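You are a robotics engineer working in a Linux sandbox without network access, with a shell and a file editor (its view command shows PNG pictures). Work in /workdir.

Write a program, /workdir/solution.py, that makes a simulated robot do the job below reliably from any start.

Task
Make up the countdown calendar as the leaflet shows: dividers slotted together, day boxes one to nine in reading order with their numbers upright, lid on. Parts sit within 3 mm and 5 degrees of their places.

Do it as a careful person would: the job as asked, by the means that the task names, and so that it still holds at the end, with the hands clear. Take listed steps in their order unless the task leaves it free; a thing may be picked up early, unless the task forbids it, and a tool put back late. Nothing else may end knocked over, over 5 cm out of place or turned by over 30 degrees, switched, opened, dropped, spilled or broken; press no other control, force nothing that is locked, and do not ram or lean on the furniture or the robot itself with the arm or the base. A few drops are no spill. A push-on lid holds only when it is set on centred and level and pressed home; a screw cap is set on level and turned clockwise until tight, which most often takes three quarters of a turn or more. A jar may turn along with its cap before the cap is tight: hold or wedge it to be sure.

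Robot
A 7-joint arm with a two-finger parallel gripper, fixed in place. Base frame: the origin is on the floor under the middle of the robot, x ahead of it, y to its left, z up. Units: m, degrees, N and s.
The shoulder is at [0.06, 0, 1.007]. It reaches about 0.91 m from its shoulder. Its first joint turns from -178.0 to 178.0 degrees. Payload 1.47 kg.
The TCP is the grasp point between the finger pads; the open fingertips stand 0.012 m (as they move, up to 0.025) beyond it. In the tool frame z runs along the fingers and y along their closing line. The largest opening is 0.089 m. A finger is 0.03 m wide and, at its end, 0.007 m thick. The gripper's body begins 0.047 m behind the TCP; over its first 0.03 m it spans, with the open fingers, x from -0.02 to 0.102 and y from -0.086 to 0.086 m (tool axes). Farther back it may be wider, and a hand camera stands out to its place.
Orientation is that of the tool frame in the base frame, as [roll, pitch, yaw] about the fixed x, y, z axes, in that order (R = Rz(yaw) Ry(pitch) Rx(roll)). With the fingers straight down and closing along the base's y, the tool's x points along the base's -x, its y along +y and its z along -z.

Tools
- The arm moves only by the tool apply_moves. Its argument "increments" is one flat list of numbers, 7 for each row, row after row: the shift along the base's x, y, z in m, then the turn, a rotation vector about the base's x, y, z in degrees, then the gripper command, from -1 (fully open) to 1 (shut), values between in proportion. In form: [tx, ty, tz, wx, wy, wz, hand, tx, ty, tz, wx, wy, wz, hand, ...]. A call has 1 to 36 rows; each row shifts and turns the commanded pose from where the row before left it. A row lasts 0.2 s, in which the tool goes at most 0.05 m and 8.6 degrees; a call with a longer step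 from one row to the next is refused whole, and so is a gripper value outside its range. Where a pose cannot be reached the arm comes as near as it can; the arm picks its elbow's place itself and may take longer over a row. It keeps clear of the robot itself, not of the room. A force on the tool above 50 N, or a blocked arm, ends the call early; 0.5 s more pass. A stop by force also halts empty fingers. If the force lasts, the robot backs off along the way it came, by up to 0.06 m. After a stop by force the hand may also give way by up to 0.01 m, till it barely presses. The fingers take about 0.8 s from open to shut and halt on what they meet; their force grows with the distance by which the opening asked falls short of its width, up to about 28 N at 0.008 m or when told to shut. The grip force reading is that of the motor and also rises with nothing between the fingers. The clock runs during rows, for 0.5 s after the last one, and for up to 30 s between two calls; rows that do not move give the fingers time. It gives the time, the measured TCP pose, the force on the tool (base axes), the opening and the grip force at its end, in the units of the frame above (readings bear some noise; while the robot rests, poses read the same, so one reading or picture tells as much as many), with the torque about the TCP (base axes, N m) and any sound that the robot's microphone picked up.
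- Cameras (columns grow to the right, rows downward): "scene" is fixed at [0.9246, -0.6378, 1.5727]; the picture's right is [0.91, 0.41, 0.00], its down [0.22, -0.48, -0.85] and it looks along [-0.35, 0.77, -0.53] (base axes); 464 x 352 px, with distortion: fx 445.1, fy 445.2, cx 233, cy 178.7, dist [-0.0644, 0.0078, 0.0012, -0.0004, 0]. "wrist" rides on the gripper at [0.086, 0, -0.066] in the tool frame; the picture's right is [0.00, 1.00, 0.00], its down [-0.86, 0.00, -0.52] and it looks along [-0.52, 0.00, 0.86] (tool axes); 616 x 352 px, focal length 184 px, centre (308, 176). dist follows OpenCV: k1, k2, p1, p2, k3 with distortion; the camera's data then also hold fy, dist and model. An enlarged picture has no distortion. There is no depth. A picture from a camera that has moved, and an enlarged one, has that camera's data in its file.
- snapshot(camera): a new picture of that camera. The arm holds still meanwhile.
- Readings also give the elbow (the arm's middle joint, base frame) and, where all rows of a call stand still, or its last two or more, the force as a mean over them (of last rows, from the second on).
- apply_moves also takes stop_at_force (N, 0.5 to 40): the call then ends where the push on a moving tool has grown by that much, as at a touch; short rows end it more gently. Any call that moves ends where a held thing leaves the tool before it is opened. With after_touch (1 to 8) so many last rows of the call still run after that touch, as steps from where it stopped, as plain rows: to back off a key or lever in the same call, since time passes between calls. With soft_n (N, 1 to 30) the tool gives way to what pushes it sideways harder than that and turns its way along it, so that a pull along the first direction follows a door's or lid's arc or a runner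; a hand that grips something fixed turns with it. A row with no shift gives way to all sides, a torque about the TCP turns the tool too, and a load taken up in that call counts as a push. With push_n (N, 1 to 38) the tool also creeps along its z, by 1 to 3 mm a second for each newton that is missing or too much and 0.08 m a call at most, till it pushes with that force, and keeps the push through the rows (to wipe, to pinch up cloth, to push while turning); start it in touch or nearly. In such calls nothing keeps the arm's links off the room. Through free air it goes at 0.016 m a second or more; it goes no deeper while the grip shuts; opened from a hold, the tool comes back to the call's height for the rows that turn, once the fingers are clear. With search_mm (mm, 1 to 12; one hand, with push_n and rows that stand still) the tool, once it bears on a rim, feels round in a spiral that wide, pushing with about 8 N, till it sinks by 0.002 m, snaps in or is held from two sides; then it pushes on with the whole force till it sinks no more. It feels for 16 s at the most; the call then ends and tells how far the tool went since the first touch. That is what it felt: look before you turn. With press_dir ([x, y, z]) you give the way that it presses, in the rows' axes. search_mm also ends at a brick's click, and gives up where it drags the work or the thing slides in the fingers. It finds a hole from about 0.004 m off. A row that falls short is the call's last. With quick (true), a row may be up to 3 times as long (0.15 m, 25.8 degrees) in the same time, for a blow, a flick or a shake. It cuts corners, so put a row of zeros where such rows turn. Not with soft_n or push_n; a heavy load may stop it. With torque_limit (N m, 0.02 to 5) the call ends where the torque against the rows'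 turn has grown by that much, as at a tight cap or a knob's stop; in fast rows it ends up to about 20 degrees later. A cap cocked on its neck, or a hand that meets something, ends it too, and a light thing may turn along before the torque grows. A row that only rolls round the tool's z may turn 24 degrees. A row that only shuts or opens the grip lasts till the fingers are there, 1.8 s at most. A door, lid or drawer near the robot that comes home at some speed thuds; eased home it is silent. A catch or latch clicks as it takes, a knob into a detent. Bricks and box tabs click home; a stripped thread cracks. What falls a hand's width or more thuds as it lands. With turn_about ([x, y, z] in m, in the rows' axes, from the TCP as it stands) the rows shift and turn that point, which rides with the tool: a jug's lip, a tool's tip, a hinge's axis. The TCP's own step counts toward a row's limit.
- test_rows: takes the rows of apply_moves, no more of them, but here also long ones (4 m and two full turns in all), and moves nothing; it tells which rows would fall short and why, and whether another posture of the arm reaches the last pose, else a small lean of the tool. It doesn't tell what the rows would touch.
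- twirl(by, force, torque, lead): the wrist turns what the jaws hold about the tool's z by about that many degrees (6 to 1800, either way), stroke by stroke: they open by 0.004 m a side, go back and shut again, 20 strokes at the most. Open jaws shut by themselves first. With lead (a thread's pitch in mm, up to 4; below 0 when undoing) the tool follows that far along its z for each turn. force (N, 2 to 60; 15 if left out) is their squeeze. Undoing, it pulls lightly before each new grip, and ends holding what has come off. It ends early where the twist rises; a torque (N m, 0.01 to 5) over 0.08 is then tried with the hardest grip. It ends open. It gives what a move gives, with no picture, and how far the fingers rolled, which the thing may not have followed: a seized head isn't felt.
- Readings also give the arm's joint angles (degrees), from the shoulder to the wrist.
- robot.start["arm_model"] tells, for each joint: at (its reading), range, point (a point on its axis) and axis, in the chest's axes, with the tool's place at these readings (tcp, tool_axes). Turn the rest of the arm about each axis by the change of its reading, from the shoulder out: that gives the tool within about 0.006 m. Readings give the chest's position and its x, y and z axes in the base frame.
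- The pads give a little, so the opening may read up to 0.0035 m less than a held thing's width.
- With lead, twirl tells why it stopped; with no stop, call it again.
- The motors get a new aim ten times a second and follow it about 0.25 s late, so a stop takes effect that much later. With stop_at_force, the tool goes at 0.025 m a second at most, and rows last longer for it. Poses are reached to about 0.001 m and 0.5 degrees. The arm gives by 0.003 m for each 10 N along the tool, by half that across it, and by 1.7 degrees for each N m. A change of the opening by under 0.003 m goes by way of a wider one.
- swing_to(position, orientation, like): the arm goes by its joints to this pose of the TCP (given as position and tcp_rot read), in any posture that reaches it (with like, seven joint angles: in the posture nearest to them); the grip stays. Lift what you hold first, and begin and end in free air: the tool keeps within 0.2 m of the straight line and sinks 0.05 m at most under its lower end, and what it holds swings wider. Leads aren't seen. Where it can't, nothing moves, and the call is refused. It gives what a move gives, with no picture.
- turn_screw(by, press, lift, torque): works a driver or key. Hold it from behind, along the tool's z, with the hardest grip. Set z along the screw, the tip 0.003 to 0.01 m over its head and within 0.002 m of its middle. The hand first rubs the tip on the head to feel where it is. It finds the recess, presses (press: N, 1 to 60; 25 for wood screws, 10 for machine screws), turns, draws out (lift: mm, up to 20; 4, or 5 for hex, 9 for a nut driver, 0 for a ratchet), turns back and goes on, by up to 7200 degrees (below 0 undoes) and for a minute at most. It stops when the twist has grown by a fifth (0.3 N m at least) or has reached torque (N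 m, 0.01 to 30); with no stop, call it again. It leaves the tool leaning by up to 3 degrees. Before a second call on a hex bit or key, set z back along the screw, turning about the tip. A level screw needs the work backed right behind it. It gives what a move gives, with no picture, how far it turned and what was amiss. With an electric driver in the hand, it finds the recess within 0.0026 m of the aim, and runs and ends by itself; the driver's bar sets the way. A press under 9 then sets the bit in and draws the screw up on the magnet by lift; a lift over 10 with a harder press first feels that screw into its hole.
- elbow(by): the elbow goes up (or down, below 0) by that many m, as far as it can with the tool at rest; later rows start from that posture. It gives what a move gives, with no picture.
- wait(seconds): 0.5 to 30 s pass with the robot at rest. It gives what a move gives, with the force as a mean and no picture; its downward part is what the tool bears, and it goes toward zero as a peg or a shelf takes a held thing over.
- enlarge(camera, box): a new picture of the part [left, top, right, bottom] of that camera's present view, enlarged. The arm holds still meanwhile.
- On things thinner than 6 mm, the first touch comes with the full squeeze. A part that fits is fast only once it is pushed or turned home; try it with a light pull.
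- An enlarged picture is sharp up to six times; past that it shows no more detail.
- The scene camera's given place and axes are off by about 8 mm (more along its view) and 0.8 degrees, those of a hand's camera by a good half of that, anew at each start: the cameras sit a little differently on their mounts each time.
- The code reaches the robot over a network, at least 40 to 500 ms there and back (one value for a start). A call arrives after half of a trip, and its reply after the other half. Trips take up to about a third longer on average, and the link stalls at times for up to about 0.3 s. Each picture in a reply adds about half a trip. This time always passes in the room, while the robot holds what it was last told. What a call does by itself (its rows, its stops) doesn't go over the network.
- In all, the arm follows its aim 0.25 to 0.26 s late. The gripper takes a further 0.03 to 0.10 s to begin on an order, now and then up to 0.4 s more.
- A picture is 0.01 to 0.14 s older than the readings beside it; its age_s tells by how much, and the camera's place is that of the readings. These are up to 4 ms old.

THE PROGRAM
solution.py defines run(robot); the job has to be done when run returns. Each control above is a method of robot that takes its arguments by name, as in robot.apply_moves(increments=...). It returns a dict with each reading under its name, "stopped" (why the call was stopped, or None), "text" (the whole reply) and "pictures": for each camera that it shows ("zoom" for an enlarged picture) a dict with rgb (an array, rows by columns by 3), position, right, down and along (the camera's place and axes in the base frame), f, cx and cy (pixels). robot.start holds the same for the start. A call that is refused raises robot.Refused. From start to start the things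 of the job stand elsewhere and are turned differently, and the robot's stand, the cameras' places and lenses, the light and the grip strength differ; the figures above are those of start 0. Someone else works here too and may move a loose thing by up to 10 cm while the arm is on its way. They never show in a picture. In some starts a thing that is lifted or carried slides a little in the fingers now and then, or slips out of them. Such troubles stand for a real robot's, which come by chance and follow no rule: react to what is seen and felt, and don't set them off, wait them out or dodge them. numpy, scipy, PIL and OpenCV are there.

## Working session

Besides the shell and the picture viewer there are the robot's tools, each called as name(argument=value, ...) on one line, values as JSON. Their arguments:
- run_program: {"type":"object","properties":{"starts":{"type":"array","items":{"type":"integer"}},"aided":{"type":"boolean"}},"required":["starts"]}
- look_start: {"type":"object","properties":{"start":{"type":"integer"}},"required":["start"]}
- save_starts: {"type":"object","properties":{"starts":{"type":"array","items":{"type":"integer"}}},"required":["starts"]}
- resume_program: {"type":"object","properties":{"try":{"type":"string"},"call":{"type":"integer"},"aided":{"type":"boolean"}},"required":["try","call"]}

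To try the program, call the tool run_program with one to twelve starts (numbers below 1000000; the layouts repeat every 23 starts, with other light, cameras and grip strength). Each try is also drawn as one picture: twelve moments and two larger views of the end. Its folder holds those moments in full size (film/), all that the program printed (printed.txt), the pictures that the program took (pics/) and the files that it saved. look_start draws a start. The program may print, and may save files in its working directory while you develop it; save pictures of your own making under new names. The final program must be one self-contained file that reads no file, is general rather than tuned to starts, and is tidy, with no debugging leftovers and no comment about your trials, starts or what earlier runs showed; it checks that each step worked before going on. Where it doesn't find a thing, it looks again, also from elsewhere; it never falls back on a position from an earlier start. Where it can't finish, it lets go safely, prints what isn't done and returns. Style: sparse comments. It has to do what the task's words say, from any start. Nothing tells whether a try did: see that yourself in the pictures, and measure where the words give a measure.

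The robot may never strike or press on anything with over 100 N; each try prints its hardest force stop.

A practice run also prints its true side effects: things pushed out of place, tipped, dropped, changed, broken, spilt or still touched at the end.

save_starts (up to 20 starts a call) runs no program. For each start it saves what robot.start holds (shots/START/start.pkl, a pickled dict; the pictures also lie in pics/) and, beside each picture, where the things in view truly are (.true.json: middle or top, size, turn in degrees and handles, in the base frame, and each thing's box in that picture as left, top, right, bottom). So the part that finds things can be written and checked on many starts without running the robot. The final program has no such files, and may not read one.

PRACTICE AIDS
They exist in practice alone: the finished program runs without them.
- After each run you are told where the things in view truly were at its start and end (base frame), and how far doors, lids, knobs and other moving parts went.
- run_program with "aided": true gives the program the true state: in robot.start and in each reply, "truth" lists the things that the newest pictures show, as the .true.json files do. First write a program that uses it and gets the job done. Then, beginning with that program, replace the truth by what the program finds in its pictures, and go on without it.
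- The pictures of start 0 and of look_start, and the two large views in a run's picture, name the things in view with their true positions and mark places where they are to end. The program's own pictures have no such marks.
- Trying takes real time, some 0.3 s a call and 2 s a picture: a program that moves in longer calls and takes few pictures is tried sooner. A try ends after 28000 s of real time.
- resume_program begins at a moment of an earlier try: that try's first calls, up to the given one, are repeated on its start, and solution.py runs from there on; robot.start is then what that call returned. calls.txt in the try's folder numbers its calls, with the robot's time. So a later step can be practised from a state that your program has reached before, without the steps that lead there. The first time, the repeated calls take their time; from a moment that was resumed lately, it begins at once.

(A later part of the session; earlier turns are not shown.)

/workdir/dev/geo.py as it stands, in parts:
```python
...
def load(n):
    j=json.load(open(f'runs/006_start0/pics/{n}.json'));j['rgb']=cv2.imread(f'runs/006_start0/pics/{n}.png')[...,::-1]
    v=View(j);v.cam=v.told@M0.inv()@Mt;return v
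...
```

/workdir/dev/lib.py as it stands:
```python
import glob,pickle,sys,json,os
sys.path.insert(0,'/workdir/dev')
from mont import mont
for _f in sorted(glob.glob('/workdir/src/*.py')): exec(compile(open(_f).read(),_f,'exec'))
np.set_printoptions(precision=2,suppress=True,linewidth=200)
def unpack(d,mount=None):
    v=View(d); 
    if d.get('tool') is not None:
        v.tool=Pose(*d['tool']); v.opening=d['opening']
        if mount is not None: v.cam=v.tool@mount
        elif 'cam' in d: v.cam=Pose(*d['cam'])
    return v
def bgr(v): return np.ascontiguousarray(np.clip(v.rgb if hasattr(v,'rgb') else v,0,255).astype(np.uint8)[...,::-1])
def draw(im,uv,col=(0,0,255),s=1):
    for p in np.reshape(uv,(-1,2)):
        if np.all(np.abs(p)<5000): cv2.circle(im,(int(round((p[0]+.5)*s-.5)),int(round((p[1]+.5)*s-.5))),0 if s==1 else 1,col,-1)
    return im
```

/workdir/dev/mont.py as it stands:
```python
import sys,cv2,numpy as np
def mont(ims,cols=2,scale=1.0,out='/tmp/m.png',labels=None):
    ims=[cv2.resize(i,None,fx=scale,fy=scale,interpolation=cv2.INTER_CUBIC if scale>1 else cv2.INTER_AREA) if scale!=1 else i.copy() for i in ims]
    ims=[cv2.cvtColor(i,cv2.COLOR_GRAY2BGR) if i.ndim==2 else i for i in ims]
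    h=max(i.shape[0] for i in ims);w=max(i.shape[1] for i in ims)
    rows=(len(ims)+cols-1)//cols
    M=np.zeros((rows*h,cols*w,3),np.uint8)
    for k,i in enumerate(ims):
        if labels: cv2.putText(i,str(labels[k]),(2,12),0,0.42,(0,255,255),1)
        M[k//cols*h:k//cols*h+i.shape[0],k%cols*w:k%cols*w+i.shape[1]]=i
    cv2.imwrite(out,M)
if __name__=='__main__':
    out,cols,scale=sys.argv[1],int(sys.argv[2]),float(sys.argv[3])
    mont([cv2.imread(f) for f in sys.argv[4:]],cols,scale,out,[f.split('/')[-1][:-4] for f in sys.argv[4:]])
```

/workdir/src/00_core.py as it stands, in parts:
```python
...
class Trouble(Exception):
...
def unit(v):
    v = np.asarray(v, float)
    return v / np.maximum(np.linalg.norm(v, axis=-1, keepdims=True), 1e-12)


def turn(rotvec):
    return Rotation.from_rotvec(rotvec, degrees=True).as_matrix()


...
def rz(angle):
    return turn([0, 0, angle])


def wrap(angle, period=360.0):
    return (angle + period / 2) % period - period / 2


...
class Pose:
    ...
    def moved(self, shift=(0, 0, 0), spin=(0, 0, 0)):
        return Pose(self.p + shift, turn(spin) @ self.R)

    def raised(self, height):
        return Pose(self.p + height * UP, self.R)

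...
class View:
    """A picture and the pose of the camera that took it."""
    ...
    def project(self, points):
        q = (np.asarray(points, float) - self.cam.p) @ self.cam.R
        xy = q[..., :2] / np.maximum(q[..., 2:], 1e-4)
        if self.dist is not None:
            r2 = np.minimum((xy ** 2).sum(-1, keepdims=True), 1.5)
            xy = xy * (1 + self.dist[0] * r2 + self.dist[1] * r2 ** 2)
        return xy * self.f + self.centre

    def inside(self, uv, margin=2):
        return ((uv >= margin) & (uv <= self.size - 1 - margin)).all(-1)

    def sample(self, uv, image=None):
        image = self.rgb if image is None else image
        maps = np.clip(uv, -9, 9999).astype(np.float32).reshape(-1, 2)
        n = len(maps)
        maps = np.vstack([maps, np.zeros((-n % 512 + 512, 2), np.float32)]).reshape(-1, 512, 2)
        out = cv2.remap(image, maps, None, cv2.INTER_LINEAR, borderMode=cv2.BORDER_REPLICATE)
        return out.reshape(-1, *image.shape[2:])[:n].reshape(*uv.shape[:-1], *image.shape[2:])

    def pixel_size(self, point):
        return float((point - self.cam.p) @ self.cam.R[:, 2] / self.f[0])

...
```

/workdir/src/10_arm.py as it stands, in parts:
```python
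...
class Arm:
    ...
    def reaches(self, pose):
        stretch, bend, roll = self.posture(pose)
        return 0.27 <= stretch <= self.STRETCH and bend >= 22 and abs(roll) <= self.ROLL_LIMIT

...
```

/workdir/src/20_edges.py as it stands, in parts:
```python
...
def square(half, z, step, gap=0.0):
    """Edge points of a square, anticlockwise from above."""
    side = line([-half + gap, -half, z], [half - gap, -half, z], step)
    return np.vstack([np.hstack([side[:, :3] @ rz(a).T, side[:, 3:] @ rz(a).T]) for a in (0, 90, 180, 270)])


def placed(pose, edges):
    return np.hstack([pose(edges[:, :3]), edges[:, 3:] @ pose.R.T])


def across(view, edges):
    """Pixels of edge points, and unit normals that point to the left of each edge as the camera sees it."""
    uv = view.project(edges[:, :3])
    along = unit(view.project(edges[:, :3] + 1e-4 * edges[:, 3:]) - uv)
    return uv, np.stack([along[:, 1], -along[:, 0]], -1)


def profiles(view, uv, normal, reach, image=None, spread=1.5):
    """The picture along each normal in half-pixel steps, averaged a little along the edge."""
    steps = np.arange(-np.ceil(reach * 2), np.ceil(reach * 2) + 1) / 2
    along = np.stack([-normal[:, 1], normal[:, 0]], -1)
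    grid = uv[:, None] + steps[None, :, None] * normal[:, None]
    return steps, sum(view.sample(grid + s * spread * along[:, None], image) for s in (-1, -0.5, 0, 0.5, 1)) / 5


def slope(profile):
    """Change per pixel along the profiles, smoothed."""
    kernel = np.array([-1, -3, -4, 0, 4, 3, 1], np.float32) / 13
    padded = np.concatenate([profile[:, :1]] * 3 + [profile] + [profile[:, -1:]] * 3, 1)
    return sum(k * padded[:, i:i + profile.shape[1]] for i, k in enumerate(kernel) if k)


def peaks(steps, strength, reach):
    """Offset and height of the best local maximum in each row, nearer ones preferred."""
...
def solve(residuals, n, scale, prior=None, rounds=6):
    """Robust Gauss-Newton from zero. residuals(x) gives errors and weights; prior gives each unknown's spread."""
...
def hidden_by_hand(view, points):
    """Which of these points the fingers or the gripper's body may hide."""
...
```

View /tmp/m.png

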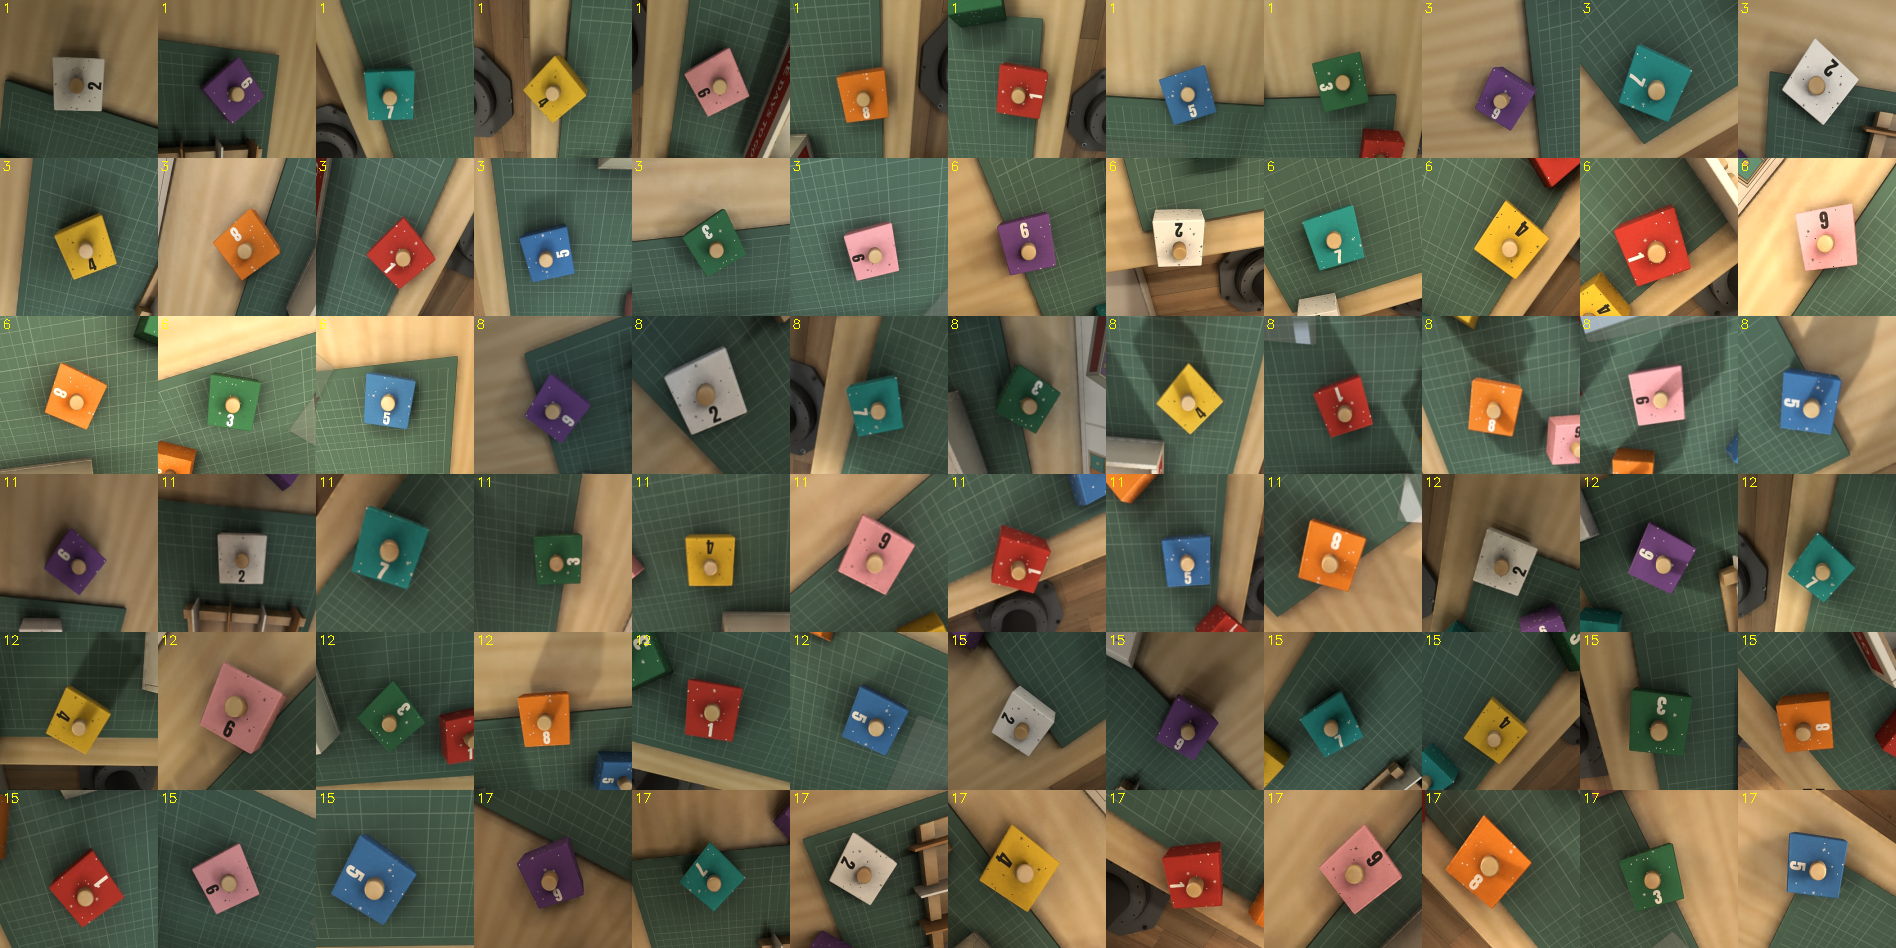

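```bash
cd /workdir; cat >> src/20_edges.py <<'EOF'


class Plan:
    """A grid on a level plane, for looking at pictures from straight above."""

    def __init__(self, frame, half_x, half_y, step):
        self.frame, self.step = frame, step
        self.middle = np.array([round(half_x / step), round(half_y / step)])
        x, y = np.meshgrid(*(np.arange(-m, m + 1) * step for m in self.middle))
        self.points = frame(np.stack([x, y, 0 * x], -1))

    def of(self, view):
        """The picture laid on the grid, and where it is valid."""
        uv = view.project(self.points)
        blur = 0.45 * self.step / max(view.pixel_size(self.frame.p), 1e-5)
        image = cv2.GaussianBlur(view.rgb, (0, 0), min(blur, 6)) if blur > 0.6 else view.rgb
        valid = view.inside(uv, 1)
        if view.tool is not None:
            coarse = self.points[::3, ::3]
            hidden = hidden_by_hand(view, coarse.reshape(-1, 3)).reshape(coarse.shape[:2])
            hidden = cv2.dilate(hidden.astype(np.uint8), np.ones((3, 3), np.uint8))
            valid &= hidden.repeat(3, 0).repeat(3, 1)[:valid.shape[0], :valid.shape[1]] == 0
        return view.sample(uv, image), valid

    def point(self, column, row):
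        return self.frame([*((np.array([column, row]) - self.middle) * self.step), 0])

    def turned(self, image, angle):
        """The image on this grid turned about its middle, and a function from its pixels to points."""
        R = rz(angle)[:2, :2]
        M = np.column_stack([R, self.middle - R @ self.middle])
        out = cv2.warpAffine(image, M, image.shape[1::-1], flags=cv2.INTER_LINEAR | cv2.WARP_INVERSE_MAP,
                             borderMode=cv2.BORDER_REPLICATE)
        return out, lambda column, row: self.point(*(M @ [column, row, 1]))


def shifted(image, dx, dy):
    return cv2.warpAffine(image, np.array([[1, 0, -dx], [0, 1, -dy]], float), image.shape[1::-1])


def best_pixel(score):
    _, value, _, where = cv2.minMaxLoc(score.astype(np.float32))
    return value, where


def tint(rgb):
    """Colour without brightness: red against green, and blue against both."""
    log = np.log(np.asarray(rgb, np.float32) + 8)
    return np.stack([log[..., 0] - log[..., 1], log[..., 2] - (log[..., 0] + log[..., 1]) / 2], -1)


def corners(half_x, half_y, low, high):
    return np.array([[x, y, z] for x in (-half_x, half_x) for y in (-half_y, half_y) for z in (low, high)])


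class Marks:
    """Edge points of a model, matched with where a picture shows them."""

    def __init__(self, view, points, uv, normal, weight):
        self.view, self.points, self.uv, self.normal, self.weight = view, points, uv, normal, weight

    def errors(self, pose):
        """In millimetres."""
        pixels = ((self.view.project(pose(self.points)) - self.uv) * self.normal).sum(1)
        return pixels * self.view.pixel_size(pose.p) * 1000


def fit_pose(match, pose, reaches, prior):
    """Refines a pose on edges. match(pose, reach) gives Marks; prior is in mm and degrees about base axes."""
    for reach in reaches:
        marks = match(pose, reach)
        weight = np.concatenate([m.weight for m in marks])
        if len(weight) < 8:
            return pose, 0.0

        def residuals(x):
            trial = pose.moved(x[:3] / 1000, x[3:])
            return np.concatenate([m.errors(trial) for m in marks]), weight

        x, errors = solve(residuals, 6, 400 * reach, prior)
        pose = pose.moved(x[:3] / 1000, x[3:])
    return pose, float(np.mean((np.abs(errors) < 500 * reaches[-1]) * np.minimum(weight, 1)))
EOF
cat > src/30_case.py <<'EOF'


# The case's frame lies in the middle of its rim, with the label toward -y.
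RIM_OUT, RIM_IN, LINER_IN = 0.083, 0.078, 0.074
CASE_HEIGHT, CASE_DEPTH, LINER_DROP, PITCH = 0.062, 0.054, 0.006, 0.050
BOARD_HALF, BOARD_THICK = (0.39, 0.16), 0.008


def green_patch(image, valid):
    """The largest patch of the board's green."""
    t = tint(cv2.GaussianBlur(image, (0, 0), 1.0))
    mask = (valid & (t[..., 0] < -0.10) & (t[..., 1] > -0.35) & (t[..., 1] < 0.35)).astype(np.uint8)
    mask = cv2.morphologyEx(mask, cv2.MORPH_OPEN, np.ones((3, 3), np.uint8))
    count, labels = cv2.connectedComponents(cv2.dilate(mask, np.ones((5, 5), np.uint8)))
    return mask * (labels == np.argmax(np.bincount(labels[mask > 0], minlength=count))), mask


def find_board(views, z, shoulder):
    """The board's pose, y pointing away from the robot, and the share of it that shows green."""
    plan = Plan(Pose([shoulder[0], shoulder[1], z]), 1.1, 1.1, 0.008)
    green, seen = 0.0, 0.0
    for view in views:
        image, valid = plan.of(view)
        t = tint(image)
        green = green + valid * ((t[..., 0] < -0.10) & (np.abs(t[..., 1]) < 0.35))
        seen = seen + valid
    votes = np.where(green > 0, 1.0, -0.25 * (seen > 0)).astype(np.float32)
    size = tuple(int(2 * half / plan.step) | 1 for half in BOARD_HALF)
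    found = []
    for angle in range(0, 180, 2):
        image, point = plan.turned(votes, angle)
        value, where = best_pixel(cv2.blur(image, size))
        found.append((value, angle, point(*where)))
    value, angle, middle = max(found, key=lambda f: f[0])
    if rz(angle)[:, 1] @ (middle - shoulder) < 0:
        angle += 180
    return Pose(middle, rz(angle)), value


def spot_case(view, near, spread, angles, heights):
    """Looks for the rim's bright square. Returns a score and a pose."""
    best = (-1.0, near)
    step = 0.002
    band, side, length = 0.0055 / step, (RIM_OUT + RIM_IN) / 2 / step, int(0.14 / step) | 1
    for dz in heights:
        centre = view.cam.p + (near.p - view.cam.p) * (1 - dz / (view.cam.p[2] - near.p[2]))
        plan = Plan(Pose(centre, near.R), spread + 0.125, spread + 0.125, step)
        image, valid = plan.of(view)
        layers = np.dstack([np.log(image[..., 2] + 10), valid]).astype(np.float32)
        for angle in angles:
            both, point = plan.turned(layers, angle)
            light, ok = both[..., 0], both[..., 1] > 0.99
            sides = []
            for dx, dy in ((1, 0), (0, 1)):
                a, b = (light - shifted(light, s * band * dx, s * band * dy) for s in (1, -1))
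                ridge = np.where(ok, np.clip(np.minimum(a, b), -0.1, 0.3), 0.03).astype(np.float32)
                ridge = cv2.blur(ridge, (1, length) if dx else (length, 1))
                sides += [shifted(ridge, s * side * dx, s * side * dy) for s in (1, -1)]
            sides = np.sort(sides, 0)
            value, where = best_pixel((sides[0] + 2 * sides[1] + sides[2]) / 4)
            if value > best[0]:
                best = (value, Pose(point(*where), near.R @ rz(angle)))
    return best


def rim_marks(view, case, reach, hidden=None):
    points, places, normals, weights = [], [], [], []
    pixels = max(reach / view.pixel_size(case.p), 1.2)
    for half, sign in ((RIM_OUT, 1), (RIM_IN, -1)):
        model = square(half, 0, 0.003, 0.006)
        edges = placed(case, model)
        uv, normal = across(view, edges)
        steps, profile = profiles(view, uv, normal, pixels + 2)
        offset, height = peaks(steps, sign * slope(profile[..., 2]), pixels)
        ok = view.inside(uv, 3) & ~hidden_by_hand(view, edges[:, :3])
        if hidden is not None:
            ok &= ~hidden(edges[:, :3])
        points.append(model[ok, :3])
        places.append((uv + offset[:, None] * normal)[ok])
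        normals.append(normal[ok])
        weights.append(np.clip(height[ok] / 8, 0, 1))
    return Marks(view, *map(np.concatenate, (points, places, normals, weights)))


def fit_case(view, case, prior=(3, 3, 0.5, 0.02, 0.02, 2), hidden=None):
    return fit_pose(lambda pose, reach: [rim_marks(view, pose, reach, hidden)], case,
                    (0.003, 0.002, 0.0012, 0.001), prior)


def calibrate(views, mount, case):
    """The camera's true mount and the case's pose, from pictures of the rim taken with the hand turned many ways."""
    marks = []
    for view in views:
        _, pose = spot_case(view, case, 0.035, np.arange(-4, 5, 2), np.arange(-0.024, 0.025, 0.004))
        pose, support = fit_case(view, pose, (5, 5, 5, 1, 1, 2))
        if support > 0.45:
            marks.append(rim_marks(view, pose, 0.001))
    if len(marks) < 4:
        raise Trouble("the case's rim was not seen often enough to calibrate the camera")
    weight = np.concatenate([m.weight for m in marks])

    def changed(x):
        return mount @ Pose(x[:3] / 1000, turn(x[3:6])), case.moved(x[6:9] / 1000, [0, 0, x[9]])

    def residuals(x):
        trial_mount, trial_case = changed(x)
        for m in marks:
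            m.view.cam = m.view.tool @ trial_mount
        return np.concatenate([m.errors(trial_case) for m in marks]), weight

    for scale in (10, 3, 1, 0.4, 0.4):
        x, errors = solve(residuals, 10, scale, [10] * 3 + [2] * 3 + [20] * 3 + [5])
        mount, case = changed(x)
    for view in views:
        view.cam = view.tool @ mount
    return mount, case, float(np.median(np.abs(errors)))


def rim_white(views, case):
    """The colour of white in this light."""
    points = case(square((RIM_OUT + RIM_IN) / 2, 0, 0.004)[:, :3])
    colours = []
    for view in views:
        uv = view.project(points)
        colours.append(view.sample(uv[view.inside(uv) & ~hidden_by_hand(view, points)]))
    colours = np.vstack(colours)
    level = colours.max(1)
    return np.median(tint(colours[level <= max(240, np.percentile(level, 15))]), 0)


def label_votes(views, case, white):
    """For each wall of the case, the share of its outside that shows red; None where no picture shows it."""
    x, z = np.meshgrid(np.linspace(-0.062, 0.062, 32), np.linspace(-0.044, -0.016, 8))
    wall = np.column_stack([x.ravel(), np.full(x.size, -RIM_OUT), z.ravel()])
    votes = []
    for quarter in range(4):
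        frame = case @ Pose(R=rz(90 * quarter))
        points, shares = frame(wall), []
        for view in views:
            uv = view.project(points)
            ok = view.inside(uv) & ~hidden_by_hand(view, points)
            facing = -unit(view.cam.p - frame([0, -RIM_OUT, -0.03])) @ frame.R[:, 1]
            if ok.mean() > 0.6 and facing > 0.25:
                shares.append(np.mean((tint(view.sample(uv[ok])) - white)[:, 0] > 0.35))
        votes.append(float(np.median(shares)) if shares else None)
    return votes
EOF
python3 - <<'EOF'
s=open('/workdir/src/30_case.py').read()
a=s.index("def green_patch"); b=s.index("def find_board")
open('/workdir/src/30_case.py','w').write(s[:a]+s[b:])
EOF
cat > dev/t_case.py <<'EOF'
from lib import *
import time
sh=np.array([.06,0,1.007])
if 'scene' in sys.argv:
  for s in range(32):
    st=pickle.load(open(f'shots/{s}/start.pkl','rb'))
    T=json.load(open(f'shots/{s}/pics/000_scene.true.json'))['things']+json.load(open(f'shots/{s}/pics/000_wrist.true.json'))['things']
    B=[t for t in T if t['name']=='project board']
    b,val=find_board([View(st['pictures']['scene']),View(st['pictures']['wrist'])],0.75,sh)
    print(s,round(val,2),*((np.round((b.p-B[0]['centre'])[:2]*1e3),round(wrap(b.yaw-B[0]['yaw']))) if B else (b.p,round(b.yaw))),end=' | ')
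else:
  for run in sys.argv[1:]:
    t0=time.time()
    D=pickle.load(open(run+'/data.pkl','rb')); M0=Pose(*D['mount'])
    S=[unpack(d,M0) for d in D['views'] if d['tag']=='survey'];V=[unpack(d,M0) for d in D['views'] if d['tag']=='cal']
    t=[t for t in D['truth'] if t['name']=='calendar case'][0]
    b,val=find_board(S,0.75,sh)
    sc,c=spot_case(S[1],b.raised(0.062),0.17,range(0,90,3),np.arange(-0.04,0.041,0.01))
    e0=(c.p-[*t['centre'][:2],.81])*1e3
    M,C,med=calibrate(V,M0,c)
    for v in S: v.cam=v.tool@M
    w=rim_white(V,C); votes=label_votes(S+V,C,w)
    print(run[5:],'board',round(val,2),'spot',round(sc,2),e0.round(),'mount',M.p*1e3,'case err',(C.p-[*t['centre'][:2],.81])*1e3,round(wrap(C.yaw-t['yaw']),1),'med',round(med,2),'white',w,[v if v is None else round(v,2) for v in votes],[round(fit_case(v,C)[1],2) for v in V],round(time.time()-t0,1))
    pickle.dump(dict(M=(M.p,M.R),C=(C.p,C.R),white=w,board=(b.p,b.R)),open(run+'/cal.pkl','wb'))
EOF
python3 dev/t_case.py scene; echo; python3 dev/t_case.py runs/010_*
```

```text
0 0.46 [  6. -11.] 1 | 1 0.43 [0.39 0.48 0.75] -46 | 2 0.49 [14. -5.] 1 | 3 0.57 [-6.  1.] -1 | 4 0.62 [  3. -14.] 0 | 5 0.5 [0.43 0.26 0.75] -44 | 6 0.55 [0.36 0.42 0.75] -44 | 7 0.45 [-5.  6.] 0 | 8 0.45 [0.27 0.44 0.75] -44 | 9 0.46 [ 5. -2.] -1 | 10 0.43 [8. 7.] -1 | 11 0.43 [7. 3.] 0 | 12 0.6 [0.37 0.46 0.75] -44 | 13 0.46 [ 2. -3.] 1 | 14 0.49 [0.46 0.25 0.75] -44 | 15 0.6 [  5. -18.] 0 | 16 0.5 [0.34 0.35 0.75] -44 | 17 0.43 [0.52 0.19 0.75] -44 | 18 0.61 [-9. 11.] 0 | 19 0.5 [0.41 0.44 0.75] -46 | 20 0.6 [0.37 0.4  0.75] -44 | 21 0.54 [0.5  0.12 0.75] -90 | 22 0.52 [-15.   9.] 0 | 23 0.49 [-22. -18.] 1 | 24 0.41 [ 18. -30.] -1 | 25 0.53 [-19.  -6.] 1 | 26 0.53 [0.27 0.45 0.75] -44 | 27 0.55 [  3. -14.] 0 | 28 0.52 [14.  2.] 1 | 29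 0.51 [0.38 0.41 0.75] -44 | 30 0.56 [0.38 0.41 0.75] -46 | 31 0.55 [5. 1.] -1 | 
010_start1 board 0.6 spot 0.26 [-1.  1.  2.] mount [ 87.12   5.73 -65.57] case err [ 0.57  0.39 -0.54] -1.2 med 0.09 white [ 0.05 -0.18] [None, 0.0, None, 0.0] [1.0, 1.0, 1.0, 1.0, 0.99, 1.0] 12.5
010_start11 board 0.46 spot 0.19 [ 3.  1. -8.] mount [ 85.7   -2.88 -70.42] case err [-0.56 -0.29  0.13] -90.0 med 0.14 white [ 0.1  -0.18] [0.0, None, 0.0, None] [1.0, 0.95, 0.99, 1.0, 0.96, 1.0] 14.2
010_start12 board 0.61 spot 0.2 [-2. -0.  2.] mount [ 87.11   2.39 -59.89] case err [-0.14 -0.16 -0.01] 180.0 med 0.12 white [ 0.07 -0.18] [None, 0.0, None, 0.0] [1.0, 0.94, 1.0, 0.98, 0.97, 0.99] 10.7
010_start15 board 0.56 spot 0.28 [-8.  5.  2.] mount [ 88.99   1.44 -63.56] case err [ 0.01 -0.26 -1.05] 0.1 med 0.11 white [ 0.05 -0.13] [None, 0.0, None, 0.0] [1.0, 1.0, 1.0, 1.0, 1.0, 1.0] 10.6Traceback (most recent call last):
  File "/workdir/dev/t_case.py", line 20, in <module>
    M,C,med=calibrate(V,M0,c)
            ~~~~~~~~~^^^^^^^^
  File "/workdir/src/30_case.py", line 90, in calibrate
    raise Trouble("the case's rim was not seen often enough to calibrate the camera")
lib.Trouble: the case's rim was not seen often enough to calibrate the camera
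```

```bash
cd /workdir; cat > /tmp/t.py <<'EOF'
import sys; sys.path.insert(0,'dev')
from lib import *
sh=np.array([.06,0,1.007]); ims=[]
for s in (17,1):
    D=pickle.load(open(f'runs/010_start{s}/data.pkl','rb')); M0=Pose(*D['mount'])
    S=[unpack(d,M0) for d in D['views'] if d['tag']=='survey'];V=[unpack(d,M0) for d in D['views'] if d['tag']=='cal']
    t=[t for t in D['truth'] if t['name']=='calendar case']; print(t)
    b,val=find_board(S,0.75,sh); print(b.p,b.yaw)
    sc,c=spot_case(S[1],b.raised(0.062),0.17,range(0,90,3),np.arange(-0.04,0.041,0.01));print(sc,c.p*1e3,c.yaw)
    for v in [S[1]]+V[:2]:
        sc2,p=spot_case(v,c,0.035,np.arange(-4,5,2),np.arange(-0.024,0.025,0.004))
        p,sup=fit_case(v,p,(5,5,5,1,1,2));print(sc2,sup,p.p*1e3,p.yaw)
        ims.append(draw(bgr(v),v.project(p(square(RIM_OUT,0,0.004)[:,:3]))))
mont(ims,3,1)
EOF
python3 /tmp/t.py
```

```text
[{'name': 'calendar case', 'centre': [0.534, 0.209, 0.779], 'size': [0.166, 0.166, 0.062], 'yaw': -45.0, 'tilt': 0, 'foot_top_z': [0.748, 0.81]}]
[ 1.6  -0.24  0.75] -144.0
0.029999999329447746 [1802.15   -4.22  772.  ] -144.0
0.029999999329447746 0.0 [1922.09   89.92  748.  ] -148.0
0.029999999329447746 0.0 [1939.61   82.05  748.  ] -148.0
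0.029999999329447746 0.0 [1958.01   88.16  748.  ] -148.0
[{'name': 'calendar case', 'centre': [0.392, 0.491, 0.779], 'size': [0.166, 0.166, 0.062], 'yaw': -45.0, 'tilt': 0, 'foot_top_z': [0.748, 0.81]}]
[0.37 0.48 0.75] -44.00000000000002
0.2584098279476166 [390.87 492.34 812.  ] -44.00000000000002
0.2980276048183441 0.9846938848495483 [390.06 492.76 810.41] -45.30534272944734
0.2830060124397278 1.0 [389.58 493.23 810.2 ] -45.301787673437204
0.2696310877799988 0.9974489808082581 [393.02 494.64 810.16] -45.137549336775116
```

View /tmp/m.png

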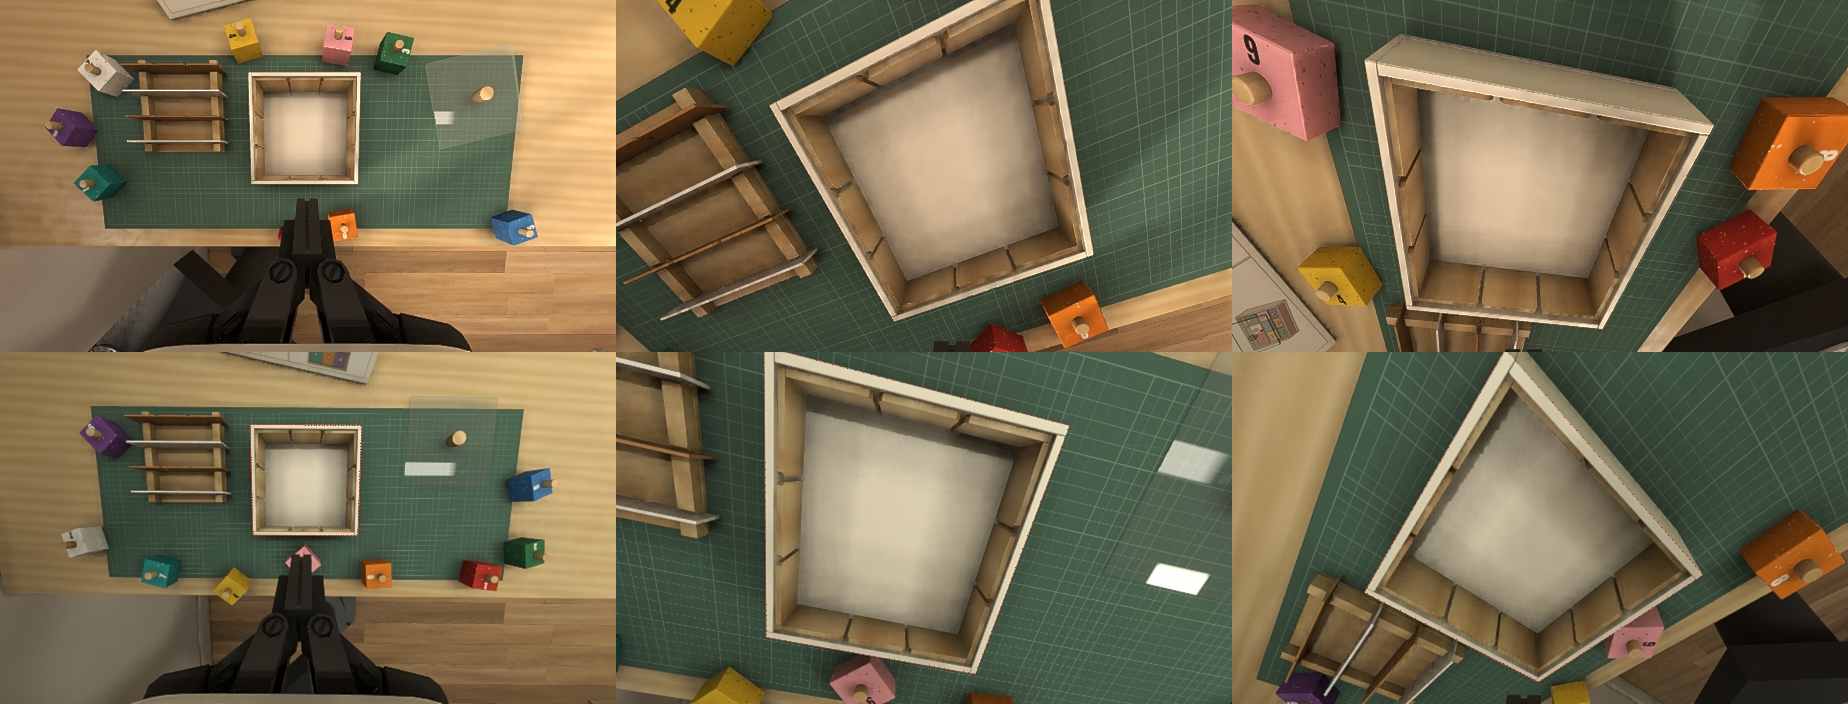

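```bash
cd /workdir; python3 - <<'EOF'
s=open('src/20_edges.py').read()
s=s.replace(""", flags=cv2.INTER_LINEAR | cv2.WARP_INVERSE_MAP,
                             borderMode=cv2.BORDER_REPLICATE)""",""", flags=cv2.INTER_LINEAR | cv2.WARP_INVERSE_MAP)""")
open('src/20_edges.py','w').write(s)
s=open('src/30_case.py').read()
s=s.replace("cv2.blur(image, size))","cv2.blur(image, size, borderType=cv2.BORDER_CONSTANT))")
s=s.replace("np.arange(-4, 5, 2), np.arange(-0.024, 0.025, 0.004))","(-3, -1, 1, 3), np.arange(-0.02, 0.021, 0.005))")
open('src/30_case.py','w').write(s)
s=open('dev/t_case.py').read()
s=s.replace("calibrate(V,M0,c)","calibrate(V+S,M0,c)")
s+='''    F=[unpack(d,M) for d in D['views'] if d['tag']=='finger'][0]
    Y,Z=np.meshgrid(np.arange(-20,20,.1),np.arange(32,-8,-.1))
    im=F.sample(F.project(F.tool(np.stack([0*Y+15,Y,Z],-1)*1e-3)))
    g=np.log(im.sum(-1)+30)
    row=np.abs(np.gradient(cv2.GaussianBlur(g,(0,0),1.5)[110:170].mean(0)));col=np.abs(np.gradient(cv2.GaussianBlur(g,(0,0),1.5)[:,np.r_[150:175,225:250]].mean(1)))
    l,r=Y[0,100+np.argmax(row[100:160])],Y[0,240+np.argmax(row[240:300])]
    print('      finger y',round((l+r)/2,2),'half',round((r-l)/2,2),'tip',round(Z[np.argmax(col[:120]),0],2))
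    FI.append(bgr(im*1.5))
if 'scene' not in sys.argv: mont(FI,4,0.7)
'''
s=s.replace("import time","import time;FI=[]")
open('dev/t_case.py','w').write(s)
EOF
python3 dev/t_case.py runs/010_* | cut -c1-170
```

```text
010_start1 board 0.6 spot 0.26 [-1.  1.  2.] mount [ 87.19   3.81 -65.59] case err [ 0.56  0.4  -0.61] 0.1 med 0.13 white [ 0.05 -0.18] [None, 0.0, None, 0.0] [1.0, 1.0, 
      finger y -0.25 half 6.15 tip 23.0
010_start11 board 0.46 spot 0.19 [ 3.  1. -8.] mount [ 85.76  -2.96 -70.48] case err [-0.56 -0.31  0.16] -89.9 med 0.21 white [ 0.1  -0.18] [0.0, None, 0.0, None] [1.0, 0
      finger y 0.35 half 6.15 tip 23.0
010_start12 board 0.61 spot 0.2 [-2. -0.  2.] mount [ 86.82   3.17 -59.62] case err [-0.11 -0.17 -0.26] 179.5 med 0.15 white [ 0.07 -0.18] [None, 0.0, None, 0.0] [1.0, 0.
      finger y 0.05 half 6.15 tip 23.0
010_start15 board 0.56 spot 0.28 [-8.  5.  2.] mount [ 89.01   2.68 -63.81] case err [-0.01 -0.28 -0.8 ] -0.2 med 0.13 white [ 0.05 -0.13] [None, 0.0, None, 0.0] [1.0, 1.
      finger y -0.1 half 6.4 tip 23.1
010_start17 board 0.48 spot 0.28 [-1.  2.  2.] mount [ 81.69   0.07 -64.36] case err [-0.29 -0.37 -0.5 ] 0.0 med 0.14 white [ 0.12 -0.24] [None, 0.0, None, 0.0] [1.0, 0.9
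      finger y -0.15 half 6.15 tip 23.0
010_start3 board 0.58 spot 0.25 [-3. -4.  2.] mount [ 89.99   1.81 -65.27] case err [ 0.35  0.08 -0.44] 0.1 med 0.1 white [ 0.04 -0.12] [None, 0.0, None, 0.0] [1.0, 0.99,
      finger y -0.05 half 6.15 tip 23.0
010_start6 board 0.56 spot 0.13 [6. 1. 2.] mount [ 81.28  -0.86 -66.25] case err [ 0.28 -0.06 -0.54] -0.1 med 0.12 white [ 0.11 -0.26] [None, 0.0, None, 0.0] [1.0, 1.0, 1
      finger y 0.1 half 6.2 tip 23.3
010_start8 board 0.52 spot 0.28 [-1. -1.  2.] mount [ 84.23   0.63 -63.82] case err [ 0.07 -0.01 -0.18] 0.0 med 0.14 white [ 0.07 -0.14] [None, 0.0, None, 0.0] [0.99, 0.9
      finger y 0.1 half 6.1 tip 22.6
```

View /tmp/m.png

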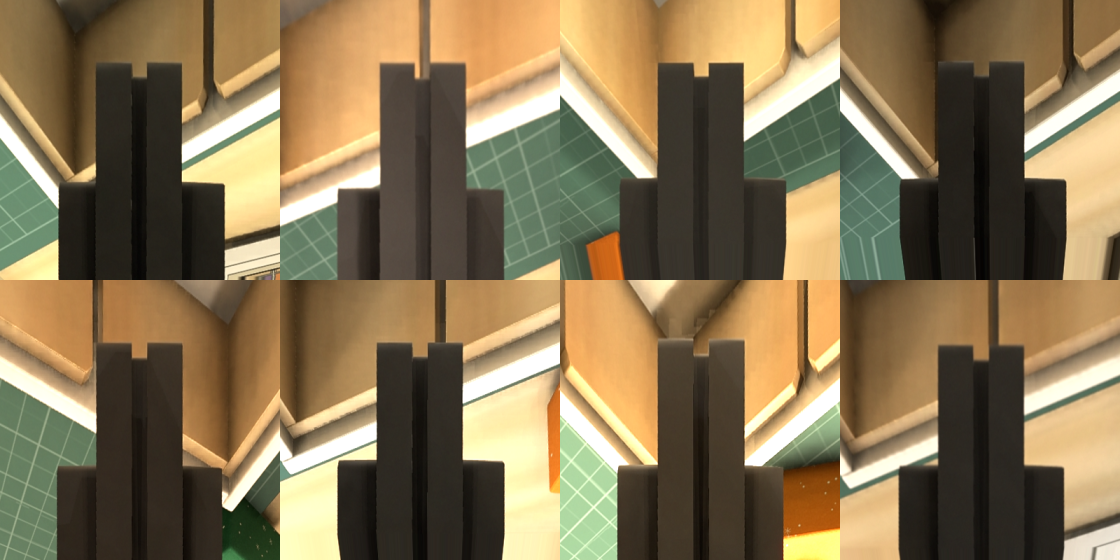

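```bash
cd /workdir; cat >> dev/lib.py <<'EOF'
def dataset(run):
    D=pickle.load(open(run+'/data.pkl','rb'));c=pickle.load(open(run+'/cal.pkl','rb'))
    M=Pose(*c['M']);V=[]
    for d in D['views']:
        v=unpack(d,M);v.tag=d['tag'];v.at=d.get('at');v.truth=d.get('truth');V.append(v)
    return V,D['truth'],Pose(*c['C']),c['white'],Pose(*c['board'])
EOF
cat > /tmp/t.py <<'EOF'
import sys; sys.path.insert(0,'dev')
from lib import *
R={}
for run in sorted(glob.glob('runs/010_*')):
    V,T,C,w,B=dataset(run)
    for v in V:
        if v.tag!='box': continue
        t=[t for t in v.truth if np.allclose(t['centre'],v.at)][0]
        num=[i for i,t2 in enumerate([t for t in T if t['name']=='day box']) if np.allclose(t2['centre'],v.at)][0]
        P=Pose([*v.at[:2],v.at[2]+0.008],rz(t['yaw']))
        pts=np.array([[x,y,0] for x in (-.017,-.014,.014,.017) for y in np.linspace(-.015,.015,9)])
        c=np.median(v.sample(v.project(P(pts))),0); k=np.median(v.sample(v.project(P(pts*.2+[0,0,.015]))),0)
        R.setdefault('box',[]).append([*(tint(c)-w),*c]); R.setdefault('knob',[]).append(tint(k)-w)
    S=[v for v in V if v.tag=='survey'][1]
    R.setdefault('board',[]).append(np.median(tint(S.sample(S.project(B([[x,y,0] for x in np.linspace(.1,.3,9) for y in (-.1,-.05,0)])))),0)-w)
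    R.setdefault('table',[]).append(np.median(tint(S.sample(S.project(B([[x,y,0] for x in np.linspace(.45,.5,9) for y in (.1,.05,0)])))),0)-w)
b=np.array(R['box'])
cent=np.array([[1.3,-.7],[0,0],[-.7,-.2],[.2,-1.3],[-.65,.75],[.35,0.],[-1.2,.6],[.6,-.9],[.4,.6]])
for it in range(5):
    lab=np.argmin(((b[:,None,:2]-cent)**2).sum(-1),1); cent=np.array([b[lab==i,:2].mean(0) for i in range(9)])
for i in range(9): print(i+1,(lab==i).sum(),cent[i],b[lab==i,:2].min(0),b[lab==i,:2].max(0),b[lab==i,2:].mean(0))
for k in ('knob','board','table'): a=np.array(R[k]);print(k,a.mean(0),a.min(0),a.max(0))
EOF
python3 /tmp/t.py
```

```text
1 8 [ 1.06 -0.63] [ 1.04 -0.67] [ 1.09 -0.6 ] [175.78  50.86  38.23]
2 9 [0.   0.04] [-0.04  0.01] [0.15 0.06] [186.1  169.32 151.97]
3 8 [-0.66  0.05] [-0.73 -0.03] [-0.62  0.15] [46.55 89.36 55.49]
4 8 [ 0.17 -1.17] [ 0.15 -1.23] [ 0.2  -1.07] [202.79 156.32  40.73]
5 8 [-0.56  0.72] [-0.58  0.67] [-0.53  0.76] [ 65.55 111.32 153.  ]
6 7 [ 0.32 -0.05] [ 0.25 -0.07] [ 0.35 -0.01] [208.54 139.36 137.18]
7 8 [-1.09  0.59] [-1.11  0.57] [-1.08  0.61] [ 35.71 112.32 101.17]
8 8 [ 0.52 -1.16] [ 0.37 -1.3 ] [ 0.58 -0.87] [218.79 117.81  36.94]
9 8 [0.36 0.48] [0.29 0.45] [0.39 0.57] [82.69 50.54 89.9 ]
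knob [ 0.12 -0.28] [-0.39 -0.84] [0.35 0.61]
board [-0.27  0.08] [-0.31  0.04] [-0.2  0.1]
table [ 0.07 -0.21] [-0.04 -0.25] [ 0.1  -0.12]
```

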